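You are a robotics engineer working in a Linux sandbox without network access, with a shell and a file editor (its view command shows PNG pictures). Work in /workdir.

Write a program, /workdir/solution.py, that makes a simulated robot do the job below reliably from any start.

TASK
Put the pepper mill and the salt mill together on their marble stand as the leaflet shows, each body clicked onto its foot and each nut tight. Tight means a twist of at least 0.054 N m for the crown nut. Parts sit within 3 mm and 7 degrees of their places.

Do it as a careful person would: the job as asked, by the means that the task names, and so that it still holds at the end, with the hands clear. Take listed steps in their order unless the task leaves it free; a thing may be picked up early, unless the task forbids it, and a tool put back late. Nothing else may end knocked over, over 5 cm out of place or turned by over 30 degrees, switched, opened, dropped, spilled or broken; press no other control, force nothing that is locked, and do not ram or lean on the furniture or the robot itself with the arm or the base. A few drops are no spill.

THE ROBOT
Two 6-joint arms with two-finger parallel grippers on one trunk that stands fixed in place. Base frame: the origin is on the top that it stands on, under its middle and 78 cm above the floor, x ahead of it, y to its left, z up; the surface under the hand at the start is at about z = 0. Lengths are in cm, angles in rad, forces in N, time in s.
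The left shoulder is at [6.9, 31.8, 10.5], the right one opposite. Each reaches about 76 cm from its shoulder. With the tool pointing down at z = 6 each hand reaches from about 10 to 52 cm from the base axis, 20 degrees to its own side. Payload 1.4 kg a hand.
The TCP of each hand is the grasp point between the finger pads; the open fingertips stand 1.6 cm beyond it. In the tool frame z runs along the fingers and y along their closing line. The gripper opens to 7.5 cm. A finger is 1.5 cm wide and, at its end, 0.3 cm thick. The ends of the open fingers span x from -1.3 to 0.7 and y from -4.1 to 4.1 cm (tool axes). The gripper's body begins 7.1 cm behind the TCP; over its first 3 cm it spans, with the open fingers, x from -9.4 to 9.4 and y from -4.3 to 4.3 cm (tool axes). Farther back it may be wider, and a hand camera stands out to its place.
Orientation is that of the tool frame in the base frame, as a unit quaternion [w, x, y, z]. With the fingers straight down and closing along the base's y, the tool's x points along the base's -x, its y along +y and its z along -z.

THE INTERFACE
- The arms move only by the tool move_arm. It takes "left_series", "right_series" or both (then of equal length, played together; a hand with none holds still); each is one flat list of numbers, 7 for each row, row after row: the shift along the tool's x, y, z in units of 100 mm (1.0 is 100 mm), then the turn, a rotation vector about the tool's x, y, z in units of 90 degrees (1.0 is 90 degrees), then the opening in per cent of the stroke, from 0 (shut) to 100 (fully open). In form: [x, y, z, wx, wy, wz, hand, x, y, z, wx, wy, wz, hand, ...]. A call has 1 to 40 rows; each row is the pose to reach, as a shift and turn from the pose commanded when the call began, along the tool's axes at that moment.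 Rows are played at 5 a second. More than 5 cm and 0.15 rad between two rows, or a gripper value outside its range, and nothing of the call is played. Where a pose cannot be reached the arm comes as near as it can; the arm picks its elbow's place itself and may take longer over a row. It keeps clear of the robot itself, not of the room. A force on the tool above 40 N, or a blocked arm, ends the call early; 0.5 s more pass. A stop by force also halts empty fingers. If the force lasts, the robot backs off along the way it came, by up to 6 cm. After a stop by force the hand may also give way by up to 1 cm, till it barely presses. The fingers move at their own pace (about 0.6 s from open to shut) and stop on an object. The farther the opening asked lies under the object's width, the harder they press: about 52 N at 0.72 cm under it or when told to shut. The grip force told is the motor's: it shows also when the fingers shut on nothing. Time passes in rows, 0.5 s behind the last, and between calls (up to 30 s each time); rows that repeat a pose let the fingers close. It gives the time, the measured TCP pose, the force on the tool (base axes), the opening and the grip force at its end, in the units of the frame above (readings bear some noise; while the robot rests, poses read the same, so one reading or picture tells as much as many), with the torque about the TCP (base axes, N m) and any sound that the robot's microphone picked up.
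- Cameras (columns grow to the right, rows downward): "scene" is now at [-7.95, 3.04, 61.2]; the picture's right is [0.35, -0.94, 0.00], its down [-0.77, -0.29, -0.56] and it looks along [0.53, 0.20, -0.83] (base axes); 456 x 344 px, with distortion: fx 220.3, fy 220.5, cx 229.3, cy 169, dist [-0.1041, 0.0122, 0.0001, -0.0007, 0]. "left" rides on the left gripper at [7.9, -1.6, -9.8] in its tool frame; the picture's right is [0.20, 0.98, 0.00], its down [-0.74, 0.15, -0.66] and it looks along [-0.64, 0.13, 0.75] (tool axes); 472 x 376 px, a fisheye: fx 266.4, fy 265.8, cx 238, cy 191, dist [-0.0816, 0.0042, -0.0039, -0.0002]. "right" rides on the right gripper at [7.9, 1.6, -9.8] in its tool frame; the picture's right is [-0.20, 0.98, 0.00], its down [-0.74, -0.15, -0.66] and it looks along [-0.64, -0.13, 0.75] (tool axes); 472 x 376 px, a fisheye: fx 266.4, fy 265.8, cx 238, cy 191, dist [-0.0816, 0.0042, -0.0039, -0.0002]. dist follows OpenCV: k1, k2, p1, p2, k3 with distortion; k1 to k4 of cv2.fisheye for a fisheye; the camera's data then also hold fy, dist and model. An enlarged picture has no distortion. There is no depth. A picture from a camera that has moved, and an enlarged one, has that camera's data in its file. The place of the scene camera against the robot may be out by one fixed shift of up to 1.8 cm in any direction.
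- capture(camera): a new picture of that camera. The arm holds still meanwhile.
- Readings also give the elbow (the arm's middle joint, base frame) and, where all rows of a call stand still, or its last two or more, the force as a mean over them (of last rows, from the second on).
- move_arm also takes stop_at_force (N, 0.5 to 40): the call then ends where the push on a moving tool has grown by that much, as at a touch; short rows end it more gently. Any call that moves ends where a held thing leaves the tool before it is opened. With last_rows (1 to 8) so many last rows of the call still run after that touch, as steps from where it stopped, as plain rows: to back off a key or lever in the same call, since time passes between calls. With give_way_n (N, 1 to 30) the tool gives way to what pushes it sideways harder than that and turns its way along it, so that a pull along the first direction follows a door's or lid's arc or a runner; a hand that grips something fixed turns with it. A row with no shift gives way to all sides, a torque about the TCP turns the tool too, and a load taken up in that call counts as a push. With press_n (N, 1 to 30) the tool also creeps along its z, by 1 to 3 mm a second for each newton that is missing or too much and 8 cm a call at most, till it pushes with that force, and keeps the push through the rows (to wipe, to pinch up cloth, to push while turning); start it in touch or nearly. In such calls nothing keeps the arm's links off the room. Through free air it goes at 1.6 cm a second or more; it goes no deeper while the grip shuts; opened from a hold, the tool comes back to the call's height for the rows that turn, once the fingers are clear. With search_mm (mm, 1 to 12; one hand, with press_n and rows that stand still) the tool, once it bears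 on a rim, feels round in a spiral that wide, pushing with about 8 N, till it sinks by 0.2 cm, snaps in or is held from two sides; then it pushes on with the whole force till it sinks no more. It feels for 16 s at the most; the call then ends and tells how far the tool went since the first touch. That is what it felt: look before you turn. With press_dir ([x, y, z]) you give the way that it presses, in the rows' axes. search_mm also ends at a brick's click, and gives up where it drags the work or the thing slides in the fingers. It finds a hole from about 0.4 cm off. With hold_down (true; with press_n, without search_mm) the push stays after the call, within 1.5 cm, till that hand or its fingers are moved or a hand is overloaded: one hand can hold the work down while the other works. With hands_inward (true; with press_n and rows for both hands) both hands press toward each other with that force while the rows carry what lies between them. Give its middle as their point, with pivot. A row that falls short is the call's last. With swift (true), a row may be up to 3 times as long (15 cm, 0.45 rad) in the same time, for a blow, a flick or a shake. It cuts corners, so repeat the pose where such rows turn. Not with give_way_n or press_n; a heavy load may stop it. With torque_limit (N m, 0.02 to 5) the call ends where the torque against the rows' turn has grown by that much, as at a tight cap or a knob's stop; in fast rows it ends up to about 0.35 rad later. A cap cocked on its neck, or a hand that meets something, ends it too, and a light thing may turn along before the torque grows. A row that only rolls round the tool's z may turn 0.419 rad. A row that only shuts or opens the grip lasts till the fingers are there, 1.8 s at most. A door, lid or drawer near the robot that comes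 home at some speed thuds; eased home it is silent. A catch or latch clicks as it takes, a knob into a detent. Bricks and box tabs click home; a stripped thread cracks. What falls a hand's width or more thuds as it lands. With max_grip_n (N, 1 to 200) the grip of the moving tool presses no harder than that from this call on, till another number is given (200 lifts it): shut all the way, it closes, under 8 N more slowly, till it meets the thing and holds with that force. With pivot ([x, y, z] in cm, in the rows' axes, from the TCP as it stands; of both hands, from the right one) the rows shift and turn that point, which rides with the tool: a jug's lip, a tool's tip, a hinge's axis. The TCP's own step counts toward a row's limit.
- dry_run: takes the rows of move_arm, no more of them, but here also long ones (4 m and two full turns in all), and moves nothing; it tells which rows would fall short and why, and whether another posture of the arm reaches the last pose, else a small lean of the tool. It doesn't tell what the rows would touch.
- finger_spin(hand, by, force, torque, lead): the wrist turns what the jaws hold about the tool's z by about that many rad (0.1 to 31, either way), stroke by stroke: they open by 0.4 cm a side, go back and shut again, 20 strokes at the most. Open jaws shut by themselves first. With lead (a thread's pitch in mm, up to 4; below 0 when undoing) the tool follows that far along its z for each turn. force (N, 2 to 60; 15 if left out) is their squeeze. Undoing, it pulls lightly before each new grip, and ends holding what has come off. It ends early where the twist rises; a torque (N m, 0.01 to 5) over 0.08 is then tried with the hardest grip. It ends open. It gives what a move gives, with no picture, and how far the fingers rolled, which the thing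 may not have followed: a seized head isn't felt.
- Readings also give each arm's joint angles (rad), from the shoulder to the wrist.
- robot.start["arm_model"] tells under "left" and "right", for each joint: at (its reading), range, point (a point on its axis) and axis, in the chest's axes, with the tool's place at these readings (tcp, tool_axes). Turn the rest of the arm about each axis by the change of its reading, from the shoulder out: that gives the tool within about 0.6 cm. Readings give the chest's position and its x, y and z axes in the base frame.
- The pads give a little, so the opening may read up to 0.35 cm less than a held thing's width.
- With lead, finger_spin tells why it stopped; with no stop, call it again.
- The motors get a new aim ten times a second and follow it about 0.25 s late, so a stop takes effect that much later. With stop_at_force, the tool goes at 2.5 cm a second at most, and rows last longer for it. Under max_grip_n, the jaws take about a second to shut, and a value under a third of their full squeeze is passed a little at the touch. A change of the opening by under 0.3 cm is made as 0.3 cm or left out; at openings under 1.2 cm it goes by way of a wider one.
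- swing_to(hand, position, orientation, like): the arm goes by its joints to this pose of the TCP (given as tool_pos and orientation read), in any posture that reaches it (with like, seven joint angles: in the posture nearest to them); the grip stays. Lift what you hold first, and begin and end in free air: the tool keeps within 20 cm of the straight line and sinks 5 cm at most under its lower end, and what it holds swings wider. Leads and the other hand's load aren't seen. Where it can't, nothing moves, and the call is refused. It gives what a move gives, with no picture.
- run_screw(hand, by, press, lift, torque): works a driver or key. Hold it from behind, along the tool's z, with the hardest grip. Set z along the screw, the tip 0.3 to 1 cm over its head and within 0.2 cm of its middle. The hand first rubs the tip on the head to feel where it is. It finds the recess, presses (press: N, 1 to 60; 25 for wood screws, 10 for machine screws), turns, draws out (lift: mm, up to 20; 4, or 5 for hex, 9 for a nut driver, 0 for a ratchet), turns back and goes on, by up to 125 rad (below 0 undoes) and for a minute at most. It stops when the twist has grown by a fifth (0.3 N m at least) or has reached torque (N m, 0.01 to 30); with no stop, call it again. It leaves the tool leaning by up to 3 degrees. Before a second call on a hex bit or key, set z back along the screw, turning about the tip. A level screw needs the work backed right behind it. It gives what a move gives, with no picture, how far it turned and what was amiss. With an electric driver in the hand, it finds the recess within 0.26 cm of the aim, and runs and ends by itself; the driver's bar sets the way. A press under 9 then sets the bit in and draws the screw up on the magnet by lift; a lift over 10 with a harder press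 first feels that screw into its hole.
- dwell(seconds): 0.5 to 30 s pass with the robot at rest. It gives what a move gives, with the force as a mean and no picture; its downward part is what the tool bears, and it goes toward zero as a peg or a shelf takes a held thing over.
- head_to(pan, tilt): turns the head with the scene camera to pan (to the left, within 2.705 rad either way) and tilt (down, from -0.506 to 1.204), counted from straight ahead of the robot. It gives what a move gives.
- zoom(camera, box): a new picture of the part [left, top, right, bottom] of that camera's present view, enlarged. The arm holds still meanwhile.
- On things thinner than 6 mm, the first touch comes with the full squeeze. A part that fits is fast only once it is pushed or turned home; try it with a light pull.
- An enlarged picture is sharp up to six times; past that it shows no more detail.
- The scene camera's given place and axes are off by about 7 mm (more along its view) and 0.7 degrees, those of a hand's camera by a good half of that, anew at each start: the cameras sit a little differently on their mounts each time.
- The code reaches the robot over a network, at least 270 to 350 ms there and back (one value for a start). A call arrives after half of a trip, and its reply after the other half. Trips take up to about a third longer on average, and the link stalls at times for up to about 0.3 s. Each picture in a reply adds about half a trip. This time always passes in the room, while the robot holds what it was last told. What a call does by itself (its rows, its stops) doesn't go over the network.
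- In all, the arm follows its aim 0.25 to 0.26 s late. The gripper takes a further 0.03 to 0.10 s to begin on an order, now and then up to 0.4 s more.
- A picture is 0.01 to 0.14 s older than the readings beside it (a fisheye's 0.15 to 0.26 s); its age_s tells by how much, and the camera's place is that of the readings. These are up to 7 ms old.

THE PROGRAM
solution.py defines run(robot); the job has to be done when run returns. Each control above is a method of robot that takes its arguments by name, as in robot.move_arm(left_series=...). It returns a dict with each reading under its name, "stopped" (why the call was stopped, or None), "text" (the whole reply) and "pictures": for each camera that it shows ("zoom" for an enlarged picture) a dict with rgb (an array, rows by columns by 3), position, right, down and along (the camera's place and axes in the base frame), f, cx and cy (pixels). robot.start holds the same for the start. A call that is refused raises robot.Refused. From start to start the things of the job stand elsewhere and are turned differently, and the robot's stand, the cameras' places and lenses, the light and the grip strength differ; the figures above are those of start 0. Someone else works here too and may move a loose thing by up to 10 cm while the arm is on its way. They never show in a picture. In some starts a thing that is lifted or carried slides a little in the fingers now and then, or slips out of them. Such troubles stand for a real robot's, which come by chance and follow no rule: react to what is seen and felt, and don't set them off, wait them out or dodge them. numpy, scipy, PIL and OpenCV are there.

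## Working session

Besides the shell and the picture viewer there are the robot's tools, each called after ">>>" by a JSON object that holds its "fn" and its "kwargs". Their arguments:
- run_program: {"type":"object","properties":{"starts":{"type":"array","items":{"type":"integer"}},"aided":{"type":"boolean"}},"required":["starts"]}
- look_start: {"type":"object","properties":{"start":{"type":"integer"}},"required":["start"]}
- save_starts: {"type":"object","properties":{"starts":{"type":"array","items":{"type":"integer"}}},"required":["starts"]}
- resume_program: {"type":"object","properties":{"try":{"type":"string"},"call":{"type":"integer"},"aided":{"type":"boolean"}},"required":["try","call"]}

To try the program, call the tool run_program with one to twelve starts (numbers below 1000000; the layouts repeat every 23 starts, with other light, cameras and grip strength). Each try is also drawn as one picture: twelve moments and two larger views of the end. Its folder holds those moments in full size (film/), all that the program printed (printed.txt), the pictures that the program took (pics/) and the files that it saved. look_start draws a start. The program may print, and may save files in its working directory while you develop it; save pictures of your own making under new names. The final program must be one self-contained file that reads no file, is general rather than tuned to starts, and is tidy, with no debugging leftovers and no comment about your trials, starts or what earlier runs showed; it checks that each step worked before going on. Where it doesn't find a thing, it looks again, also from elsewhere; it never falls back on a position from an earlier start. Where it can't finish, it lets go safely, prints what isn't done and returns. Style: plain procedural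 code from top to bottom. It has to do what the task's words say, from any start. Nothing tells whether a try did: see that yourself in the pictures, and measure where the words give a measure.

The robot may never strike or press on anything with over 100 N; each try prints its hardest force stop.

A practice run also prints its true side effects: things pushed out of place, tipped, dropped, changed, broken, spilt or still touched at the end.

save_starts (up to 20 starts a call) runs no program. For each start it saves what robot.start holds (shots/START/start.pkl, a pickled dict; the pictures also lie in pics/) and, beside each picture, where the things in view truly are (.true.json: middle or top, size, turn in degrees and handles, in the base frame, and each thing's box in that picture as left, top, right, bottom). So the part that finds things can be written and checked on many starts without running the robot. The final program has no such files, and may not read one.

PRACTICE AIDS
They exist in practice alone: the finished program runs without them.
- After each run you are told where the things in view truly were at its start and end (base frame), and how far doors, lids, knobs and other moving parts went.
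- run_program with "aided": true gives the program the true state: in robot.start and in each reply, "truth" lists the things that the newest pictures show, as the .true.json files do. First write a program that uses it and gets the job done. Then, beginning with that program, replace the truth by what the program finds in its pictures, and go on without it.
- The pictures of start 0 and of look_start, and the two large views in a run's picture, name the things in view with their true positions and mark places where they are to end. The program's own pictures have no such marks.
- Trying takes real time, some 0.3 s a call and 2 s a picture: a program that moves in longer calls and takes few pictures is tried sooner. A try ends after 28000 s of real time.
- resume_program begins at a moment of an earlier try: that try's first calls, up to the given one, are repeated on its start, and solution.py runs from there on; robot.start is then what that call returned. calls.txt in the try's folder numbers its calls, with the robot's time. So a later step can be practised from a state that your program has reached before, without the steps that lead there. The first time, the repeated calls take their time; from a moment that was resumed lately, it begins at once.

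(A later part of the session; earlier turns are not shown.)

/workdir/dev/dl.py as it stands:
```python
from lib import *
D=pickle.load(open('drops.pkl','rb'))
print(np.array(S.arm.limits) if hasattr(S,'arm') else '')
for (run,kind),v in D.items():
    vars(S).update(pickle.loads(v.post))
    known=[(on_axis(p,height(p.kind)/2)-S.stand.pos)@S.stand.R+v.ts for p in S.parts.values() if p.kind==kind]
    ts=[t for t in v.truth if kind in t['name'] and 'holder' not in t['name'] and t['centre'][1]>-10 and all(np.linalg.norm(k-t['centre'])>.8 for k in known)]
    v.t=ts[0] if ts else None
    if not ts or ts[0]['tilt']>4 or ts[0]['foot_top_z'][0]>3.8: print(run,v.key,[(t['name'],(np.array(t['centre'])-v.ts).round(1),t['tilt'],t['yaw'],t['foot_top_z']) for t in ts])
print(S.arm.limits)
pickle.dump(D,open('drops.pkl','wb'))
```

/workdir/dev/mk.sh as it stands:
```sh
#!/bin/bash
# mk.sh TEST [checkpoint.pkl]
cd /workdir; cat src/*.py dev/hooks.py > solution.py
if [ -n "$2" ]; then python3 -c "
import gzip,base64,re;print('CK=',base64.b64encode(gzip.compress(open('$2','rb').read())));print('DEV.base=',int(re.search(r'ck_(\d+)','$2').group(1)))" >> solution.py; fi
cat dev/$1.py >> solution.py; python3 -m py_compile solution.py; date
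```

```bash
cd /workdir && cat dev/mock.py; cat dev/lint.py; ls runs | tail -40
```

```text
"""mock.py START.. : run the planning of src/*.py on a kinematic robot with perfect sight"""
import sys,glob,pickle,json,numpy as np,time
from types import SimpleNamespace as NS
src=''.join(open(f).read() for f in sorted(glob.glob('/workdir/src/*.py')))
T={'body':[(43.5,51.2),(43.5,15)],'foot':[(35,51.2),(26.5,15.7)],'head':[(43.5,59.4),(35,59.4)],'ring':[(26,59.7),(26.5,24.7)],'shaft':[(44.5,43.8),(35.7,15)],'spring':[(28.5,53.7),(28.5,48.2)],'nut':[(23.3,53.7),(23.3,48.2)]}
def go(n,verbose):
    g={};exec(compile(src,'src','exec'),g);m=NS(**g);S=m.S
    start=pickle.load(open(f'/workdir/shots/{n}/start.pkl','rb'))
    th=json.load(open(glob.glob(f'/workdir/shots/{n}/pics/*scene*.true.json')[0]))['things']
    off=np.array([t['centre'][:2] for t in th if t['name']=='salt mill foot'][0])-T['foot'][1]
    class Robot:
        class Refused(Exception): pass
        t=0;w=7.5;calls=0
        def reply(s):
            q=s.q;P=m.chain(q)[0]
            return {'left_joint angles':[q[0],q[1],0,*q[2:]],'left_tool_pos':P,'left_gripper_width':s.w,'left_grip_force':10,'left_wrist_force':[0,0,0],'left_wrist_torque':[0,0,0],'text':'snap','stopped':None}
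        def swing_to(s,**k): s.aim=s.q.copy();return s.reply()
        def move_arm(s,left_series,**k):
            P0,R0=m.chain(s.aim)[:2];s.calls+=1;s.t+=.9
            for r in np.reshape(left_series,(-1,7)):
                a=m.joints_for(P0+R0@r[:3]*10,R0@m.rot(r[3:6]*np.pi/2),s.aim,m.chain);s.aim=a;s.t+=.2
                s.q=np.clip(s.q,a+m.DROOP-m.FRICTION,a+m.DROOP+m.FRICTION)
                s.w=max(r[6]*.075,m.GRIP[s.kind].width if hasattr(s,'kind') else 0)
            return s.reply()
    rb=Robot();rb.start=start;rb.q=np.array(start['left_joint angles'])[m.JOINTS];rb.aim=rb.q.copy()
    g['say']=lambda *a:None;g['DEV']=NS(last={'left_wrist_torque':0,'left_wrist_force':0})
    g['calibrate_mount']=lambda:None
    def find_stand(z):
        S.stand=m.thing('stand',[39.5+off[0],30.2+off[1],5.6]);return S.stand
    g['find_stand']=find_stand;g['calibrate_scene']=lambda *a:0
    def sight_stand(*a): S.sights.append(0);return True
    g['sight_stand']=sight_stand
    g['look']=lambda *a,**k:NS(pos=np.zeros(3),R=np.eye(3))
    g['best_shift']=lambda *a:(np.zeros(3),1);g['find_lean']=lambda *a:0;g['refine']=lambda *a:0
    g['board_tiles']=lambda *a:[]
    g['candidates']=lambda cams,tiles,kind,others:[m.thing(kind,[*(np.array(p)+off),3.6],colour=i) for i,p in enumerate(T[kind])]
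    g['mills_for']=lambda kind,c:[m.MILLS[c]]
    def sight_loose(part,reach): rb.kind=part.kind;rb.t+=1.5;return True
    g['sight_loose']=sight_loose
    def watch(part,reach):
        rb.t+=3;part.support=1
        if part is S.held: m.carried(part)
        elif part.kind=='nut': m.suppose_at(part,12.2)
        if part is S.held: return
        m.hold(part)
    g['watch']=watch
    out=[]
    pg=g['plan_grasp']
    def plan_grasp(part):
        r=pg(part);h,t=r;gap=m.clearance([m.grasp_pose(part,h,t),m.hover_pose(part,h,t)],m.GRIP[part.kind].opening,m.obstacles(part))
        out.append(f'\n {part.mill[0]}{part.kind:7} turn {(h-m.bearing(part.pos))/m.DEG:4.0f} tilt {t/m.DEG:.0f} gap {gap:.1f}');return r
    g['plan_grasp']=plan_grasp
    pf=g['plan_fitting']
    def plan_fitting(part):
        R=pf(part);ro,gap=m.room_at(part,[m.pose_holding(part,m.on_mill(part.mill,l),R) for l in np.linspace(m.arrival_level(part),m.LEVEL[part.kind]+.5,4)])
        out.append(f'| fit {m.heading_of(R)/m.DEG:4.0f} room {ro:.2f} gap {gap:.1f}');return R
    g['plan_fitting']=plan_fitting
    ft=g['free_turn']
    def free_turn(*a):
        r=ft(*a);out.append(f'ft {r/m.DEG:.0f}');return r
    g['free_turn']=free_turn
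    tr=g['travel'];pl=g['play'];top=[0]
    def play(aims,*a,**k):
        top[0]=max([top[0]]+[m.chain(q)[0][2] for q in aims]);return pl(aims,*a,**k)
    g['play']=play
    def travel(*a):
        top[0]=0;tr(*a);out.append(f'z{top[0]:.0f}')
    g['travel']=travel
    t0=time.time();print(n,off,end=' ');g['run'](rb)
    if verbose: print(' '.join(out))
    print('   sim',round(rb.t),'calls',rb.calls,'cpu',round(time.time()-t0))
if __name__=='__main__':
    for n in sys.argv[1:]: go(int(n.rstrip('v')),n.endswith('v'))
import sys,dis,builtins,types,ast
src=open(sys.argv[1]).read();code=compile(src,'s','exec')
defined={i.argval for i in dis.get_instructions(code) if i.opname in('STORE_NAME','STORE_GLOBAL')}|set(dir(builtins))
used=set()
def walk(c):
    for i in dis.get_instructions(c):
        if i.opname in('LOAD_GLOBAL','LOAD_NAME'):
            used.add(i.argval)
            if i.argval not in defined and not i.argval.startswith('__'): print('undefined',i.argval,c.co_name)
    for k in c.co_consts:
        if isinstance(k,types.CodeType): walk(k)
walk(code)
print('unused',sorted(defined-used-set(dir(builtins))))
for n,l in enumerate(src.split('\n'),1):
    if len(l)>120 and '# ---- dev hooks' not in src: print('long',n,len(l))
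020_start2
020_start3
021_start0
021_start13
021_start2
021_start8
022_start0
022_start10
022_start11
022_start12
022_start13
022_start15
022_start2
022_start21
022_start3
022_start4
022_start6
022_start8
023_start16
023_start19
023_start20
023_start23
023_start25
023_start26
023_start27
023_start28
023_start30
023_start31
023_start32
023_start34
024_start39
024_start42
024_start44
024_start46
024_start48
024_start49
024_start50
024_start51
024_start52
024_start54
```

```bash
cd /workdir && cat src/*.py > /tmp/all.py && python3 dev/lint.py /tmp/all.py; cd dev && export OMP_NUM_THREADS=1 && python3 mock.py 0v 2 6 8 11 15 21; python3 dl.py; echo; grep -h -E "PRINT|slipped" ../runs/02[24]_start*/trace.txt | head -60
```

```text
undefined say screw_down
unused ['run']
0 [0. 0.] Both mills are assembled.
z23 
 pfoot    turn  -36 tilt 18 gap 1.8 z23 | fit  -21 room 0.54 gap 0.8 z14 
 sfoot    turn   24 tilt 24 gap 2.4 z15 | fit  -28 room 0.52 gap 0.9 z18 
 pshaft   turn  -24 tilt 35 gap 2.3 z20 | fit   -4 room 0.50 gap 5.0 z18 
 sshaft   turn    0 tilt 35 gap 4.1 z22 | fit  -27 room 0.51 gap 3.5 z19 
 pring    turn   60 tilt 42 gap 2.3 z23 | fit  -21 room 0.48 gap 1.7 z25 
 sring    turn  -72 tilt 42 gap 2.6 z27 | fit  -28 room 0.47 gap 1.7 z26 
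 pspring  turn   24 tilt 36 gap 2.3 z27 | fit  -21 room 0.36 gap 2.8 z24 
 sspring  turn    0 tilt 36 gap 2.4 z16 | fit  -28 room 0.42 gap 2.8 z24 
 pbody    turn    0 tilt 32 gap 2.1 z21 | fit  -21 room 0.15 gap 3.4 z26 
 sbody    turn   24 tilt 32 gap 2.5 z30 | fit   -8 room 0.26 gap 2.2 z26 
 phead    turn  -36 tilt 25 gap 3.9 z30 | fit  -21 room 0.17 gap 3.0 z23 
 shead    turn  -48 tilt 25 gap 4.5 z27 | fit  -28 room 0.21 gap 2.5 z24 
 pnut     turn  -60 tilt 24 gap 2.5 z26 | fit  -21 room 0.17 gap 4.8 z23 ft 44 ft -44 
 snut     turn  -48 tilt 24 gap 5.7 z23 | fit  -28 room 0.21 gap 4.9 z25 ft 44 ft -44 z25
   sim 721 calls 161 cpu 37
2 [-5.  5.] Both mills are assembled.
   sim 754 calls 161 cpu 32
6 [ 0. -5.] Both mills are assembled.
   sim 722 calls 161 cpu 37
8 [  0. -10.] Both mills are assembled.
   sim 725 calls 161 cpu 35
11 [-5.  0.] Both mills are assembled.
   sim 758 calls 162 cpu 37
15 [-5. -5.] Both mills are assembled.
   sim 755 calls 162 cpu 33
21 [ -5. -10.] Both mills are assembled.
   sim 759 calls 162 cpu 38

16 ('salt', np.str_('spring')) [('mill spring', array([-6.7, 18.5, -1.4]), 90, -44.0, [3.4, 5.0])]
16 ('salt', np.str_('ring')) [('white burr ring', array([-6.4, -3.5, -0.4]), 90, -90.0, [3.1, 7.4]), ('mill spring', array([-6.7, 18.5, -1.4]), 90, -44.0, [3.4, 5.0]), ('mill spring', array([-11. ,  23.5,  -0.6]), 0, -90.0, [3.6, 6.4])]
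16 ('salt', np.str_('shaft')) [('white cone shaft', array([-6.9, -5. , -0.1]), 103, -80.0, [2.3, 8.6])]
19 ('salt', np.str_('foot')) [('salt mill foot', array([-3.8, -7.8,  1.1]), 7, -111.0, [5.4, 8.1])]
19 ('salt', np.str_('head')) [('salt mill head', array([ -4.7, 142. , -81.9]), 180, -43.0, [-78.0, -74.7])]
20 ('pepper', np.str_('spring')) [('mill spring', array([-8.9, 20.7, -1.4]), 90, -81.0, [3.4, 5.0])]
23 ('salt', np.str_('head')) [('salt mill head', array([ 1.6, 13. , -0.1]), 12, -136.0, [3.2, 7.8])]
23 ('pepper', np.str_('spring')) [('mill spring', array([-4.5, 13.3, -1.4]), 90, -77.0, [3.4, 5.0])]
23 ('salt', np.str_('shaft')) [('white cone shaft', array([ 6.4, -8.2, -1.4]), 96, 118.0, [2.1, 6.3])]
25 ('salt', np.str_('spring')) [('mill spring', array([-7.6, 18.5, -1.4]), 90, 97.0, [3.4, 5.1])]
25 ('salt', np.str_('shaft')) [('white cone shaft', array([-11.1,  -6.3,  -1.3]), 94, -163.0, [2.4, 6.2])]
26 ('salt', np.str_('shaft')) [('white cone shaft', array([-11.9, -10.5,  -1.3]), 94, -101.0, [2.3, 6.4])]
27 ('pepper', np.str_('nut')) [('crown nut', array([ 0.4, 15.5, -1.1]), 90, 176.0, [3.4, 5.5])]
27 ('pepper', np.str_('body')) [('pepper mill body', array([-0.8, 17.1,  0.5]), 91, -16.0, [2.8, 9.3])]
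28 ('salt', np.str_('body')) [('salt mill body', array([ -0.6, -14.8,   0.5]), 91, 3.0, [2.8, 9.3])]
30 ('pepper', np.str_('nut')) [('crown nut', array([-8.8, 15. , -1.1]), 90, 23.0, [3.5, 5.4])]
30 ('pepper', np.str_('shaft')) [('silver cone shaft', array([ 5.2, 16.3, -0.5]), 90, -31.0, [3.8, 6.5])]
31 ('salt', np.str_('nut')) [('crown nut', array([-13. ,   9.8,  -1.1]), 90, -58.0, [3.5, 5.4])]
31 ('salt', np.str_('foot')) [('salt mill foot', array([-6.4, -9.8,  0. ]), 29, -102.0, [3.0, 8.1])]
31 ('salt', np.str_('shaft')) [('white cone shaft', array([ 0. , -9.8,  0. ]), 81, 80.0, [3.0, 8.2])]
32 ('pepper', np.str_('foot')) [('pepper mill foot', array([0.2, 4.6, 1.2]), 5, -122.0, [5.6, 7.9])]
32 ('salt', np.str_('nut')) [('crown nut', array([-7. , -4.5, -1.1]), 90, 165.0, [3.4, 5.5])]
32 ('pepper', np.str_('body')) [('pepper mill body', array([11.3, 22.1, -1. ]), 127, -97.0, [0.1, 9.1])]
34 ('salt', np.str_('head')) [('salt mill head', array([-1.1, 11. ,  0.2]), 50, -54.0, [2.2, 9.5])]
34 ('pepper', np.str_('ring')) [('silver burr ring', array([ 3.3, 17.5, -0.7]), 180, 116.0, [3.6, 6.2]), ('mill spring', array([-11. ,  23.5,  -0.6]), 0, -90.0, [3.6, 6.4]), ('mill spring', array([-4.7, 12.6, -0.6]), 0, -111.0, [3.6, 6.4])]
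34 ('pepper', np.str_('shaft')) [('silver cone shaft', array([-4.2,  4.2,  0.5]), 96, -82.0, [3.9, 8.4])]
[[-2.58  3.02]
 [-1.54  2.06]
 [ 0.03  3.05]
 [-1.54  1.54]
 [ 0.03  3.11]
 [-2.06  2.06]]

[322 732s] PRINT the pepper head is not where it was; trying again
[342 781s] PRINT the pepper head is not where it was; trying again
[362 833s] PRINT the pepper head is not where it was; trying again
[382 888s] PRINT the pepper head is not where it was; trying again
[382 888s] PRINT Stopped: the pepper head could not be fitted. Not done: pepper head, salt head, pepper nut, salt nut
[490 1372s] PRINT Both mills are assembled.
[71 165s] PRINT the salt foot is not where it was; trying again
[445 1072s] PRINT the arm was stopped: stopped in row 34 (left hand): the held thing left the tool; the commanded pose is now the measured one; trying again
[597 1337s] PRINT the pepper nut does not go in; trying again
[735 1576s] PRINT the pepper nut does not go in; trying again
[888 1848s] PRINT the pepper nut does not go in; trying again
[888 1848s] PRINT Stopped: the pepper nut could not be fitted. Not done: pepper nut, salt nut
[74 172s] PRINT the pepper foot does not sit in its place; taking it again
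[372 791s] PRINT the pepper head is not where it was; trying again
[397 858s] PRINT the pepper head was not gripped; trying again
[416 911s] PRINT the pepper head is not where it was; trying again
[434 961s] PRINT the pepper head is not where it was; trying again
[434 961s] PRINT Stopped: the pepper head could not be fitted. Not done: pepper head, salt head, pepper nut, salt nut
[101 240s] PRINT the pepper shaft was not gripped; trying again
[211 484s] PRINT the salt ring is not where it was; trying again
[278 650s] PRINT the salt spring is not where it was; trying again
[499 1276s] PRINT the pepper nut does not sit in its place; taking it again
[505 1292s] PRINT the pepper nut does not come to its place; trying again
[508 1298s] PRINT the arm was stopped: stopped in row 7 (left hand): the held thing left the tool; the commanded pose is now the measured one; trying again
[551 1396s] PRINT the pepper nut is not between the fingers; trying again
[570 1436s] PRINT the pepper nut is not where it was; trying again
[570 1436s] PRINT Stopped: the pepper nut could not be fitted. Not done: pepper nut, salt nut
[136 290s] PRINT the salt shaft is not where it was; trying again
[361 801s] PRINT the pepper ring does not go in; trying again
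[472 1064s] PRINT the salt ring is not where it was; trying again
[490 1124s] PRINT the salt ring is not where it was; trying again
[508 1186s] PRINT the salt ring is not where it was; trying again
[526 1248s] PRINT the salt ring is not where it was; trying again
[526 1248s] PRINT Stopped: the salt ring could not be fitted. Not done: salt ring, pepper spring, salt spring, pepper body, salt body, pepper head, salt head, pepper nut, salt nut
[201 440s] PRINT the salt ring was not gripped; trying again
[203 443s] PRINT there is no free way for the hand; trying again
[203 443s] PRINT there is no free way for the hand; trying again
[203 443s] PRINT there is no free way for the hand; trying again
[203 443s] PRINT Stopped: the salt ring could not be fitted. Not done: salt ring, pepper spring, salt spring, pepper body, salt body, pepper head, salt head, pepper nut, salt nut
[203 443s] PRINT The hand could not be drawn back: there is no free way for the hand.
[247 550s] PRINT the pepper shaft is not seen where it should be; trying again
[278 643s] PRINT the pepper shaft is not where it was; trying again
[306 726s] PRINT the pepper shaft is not where it was; trying again
[332 807s] PRINT the pepper shaft is not where it was; trying again
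[332 807s] PRINT Stopped: the pepper shaft could not be fitted. Not done: pepper shaft, salt shaft, pepper ring, salt ring, pepper spring, salt spring, pepper body, salt body, pepper head, salt head, pepper nut, salt nut
[199 453s] PRINT the salt ring is not where it was; trying again
[475 1184s] PRINT the arm was stopped: stopped in row 32 (left hand): the held thing left the tool; the commanded pose is now the measured one; trying again
[662 1557s] PRINT the pepper nut does not go in; trying again
[841 1927s] PRINT the pepper nut does not go in; trying again
[1017 2274s] PRINT the pepper nut does not go in; trying again
[1017 2274s] PRINT Stopped: the pepper nut could not be fitted. Not done: pepper nut, salt nut
[70 169s] PRINT the salt foot is not where it was; trying again
[275 620s] PRINT the salt shaft is not seen where it should be; trying again
[291 644s] PRINT the salt shaft was not found; trying again
[313 744s] PRINT the salt shaft is not where it was; trying again
[335 812s] PRINT the salt shaft is not where it was; trying again
[335 812s] PRINT Stopped: the salt shaft could not be fitted. Not done: salt shaft, pepper ring, salt ring, pepper spring, salt spring, pepper body, salt body, pepper head, salt head, pepper nut, salt nut
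[159 359s] PRINT the arm was stopped: stopped in row 11 (left hand): the held thing left the tool; the commanded pose is now the measured one; trying again
[178 422s] PRINT the pepper ring is not where it was; trying again
[196 484s] PRINT the pepper ring is not where it was; trying again
```

```bash
cd /workdir && dev/mk.sh t_all && mkdir -p old/src_025 && cp src/*.py old/src_025/
```

```text
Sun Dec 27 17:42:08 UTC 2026
```

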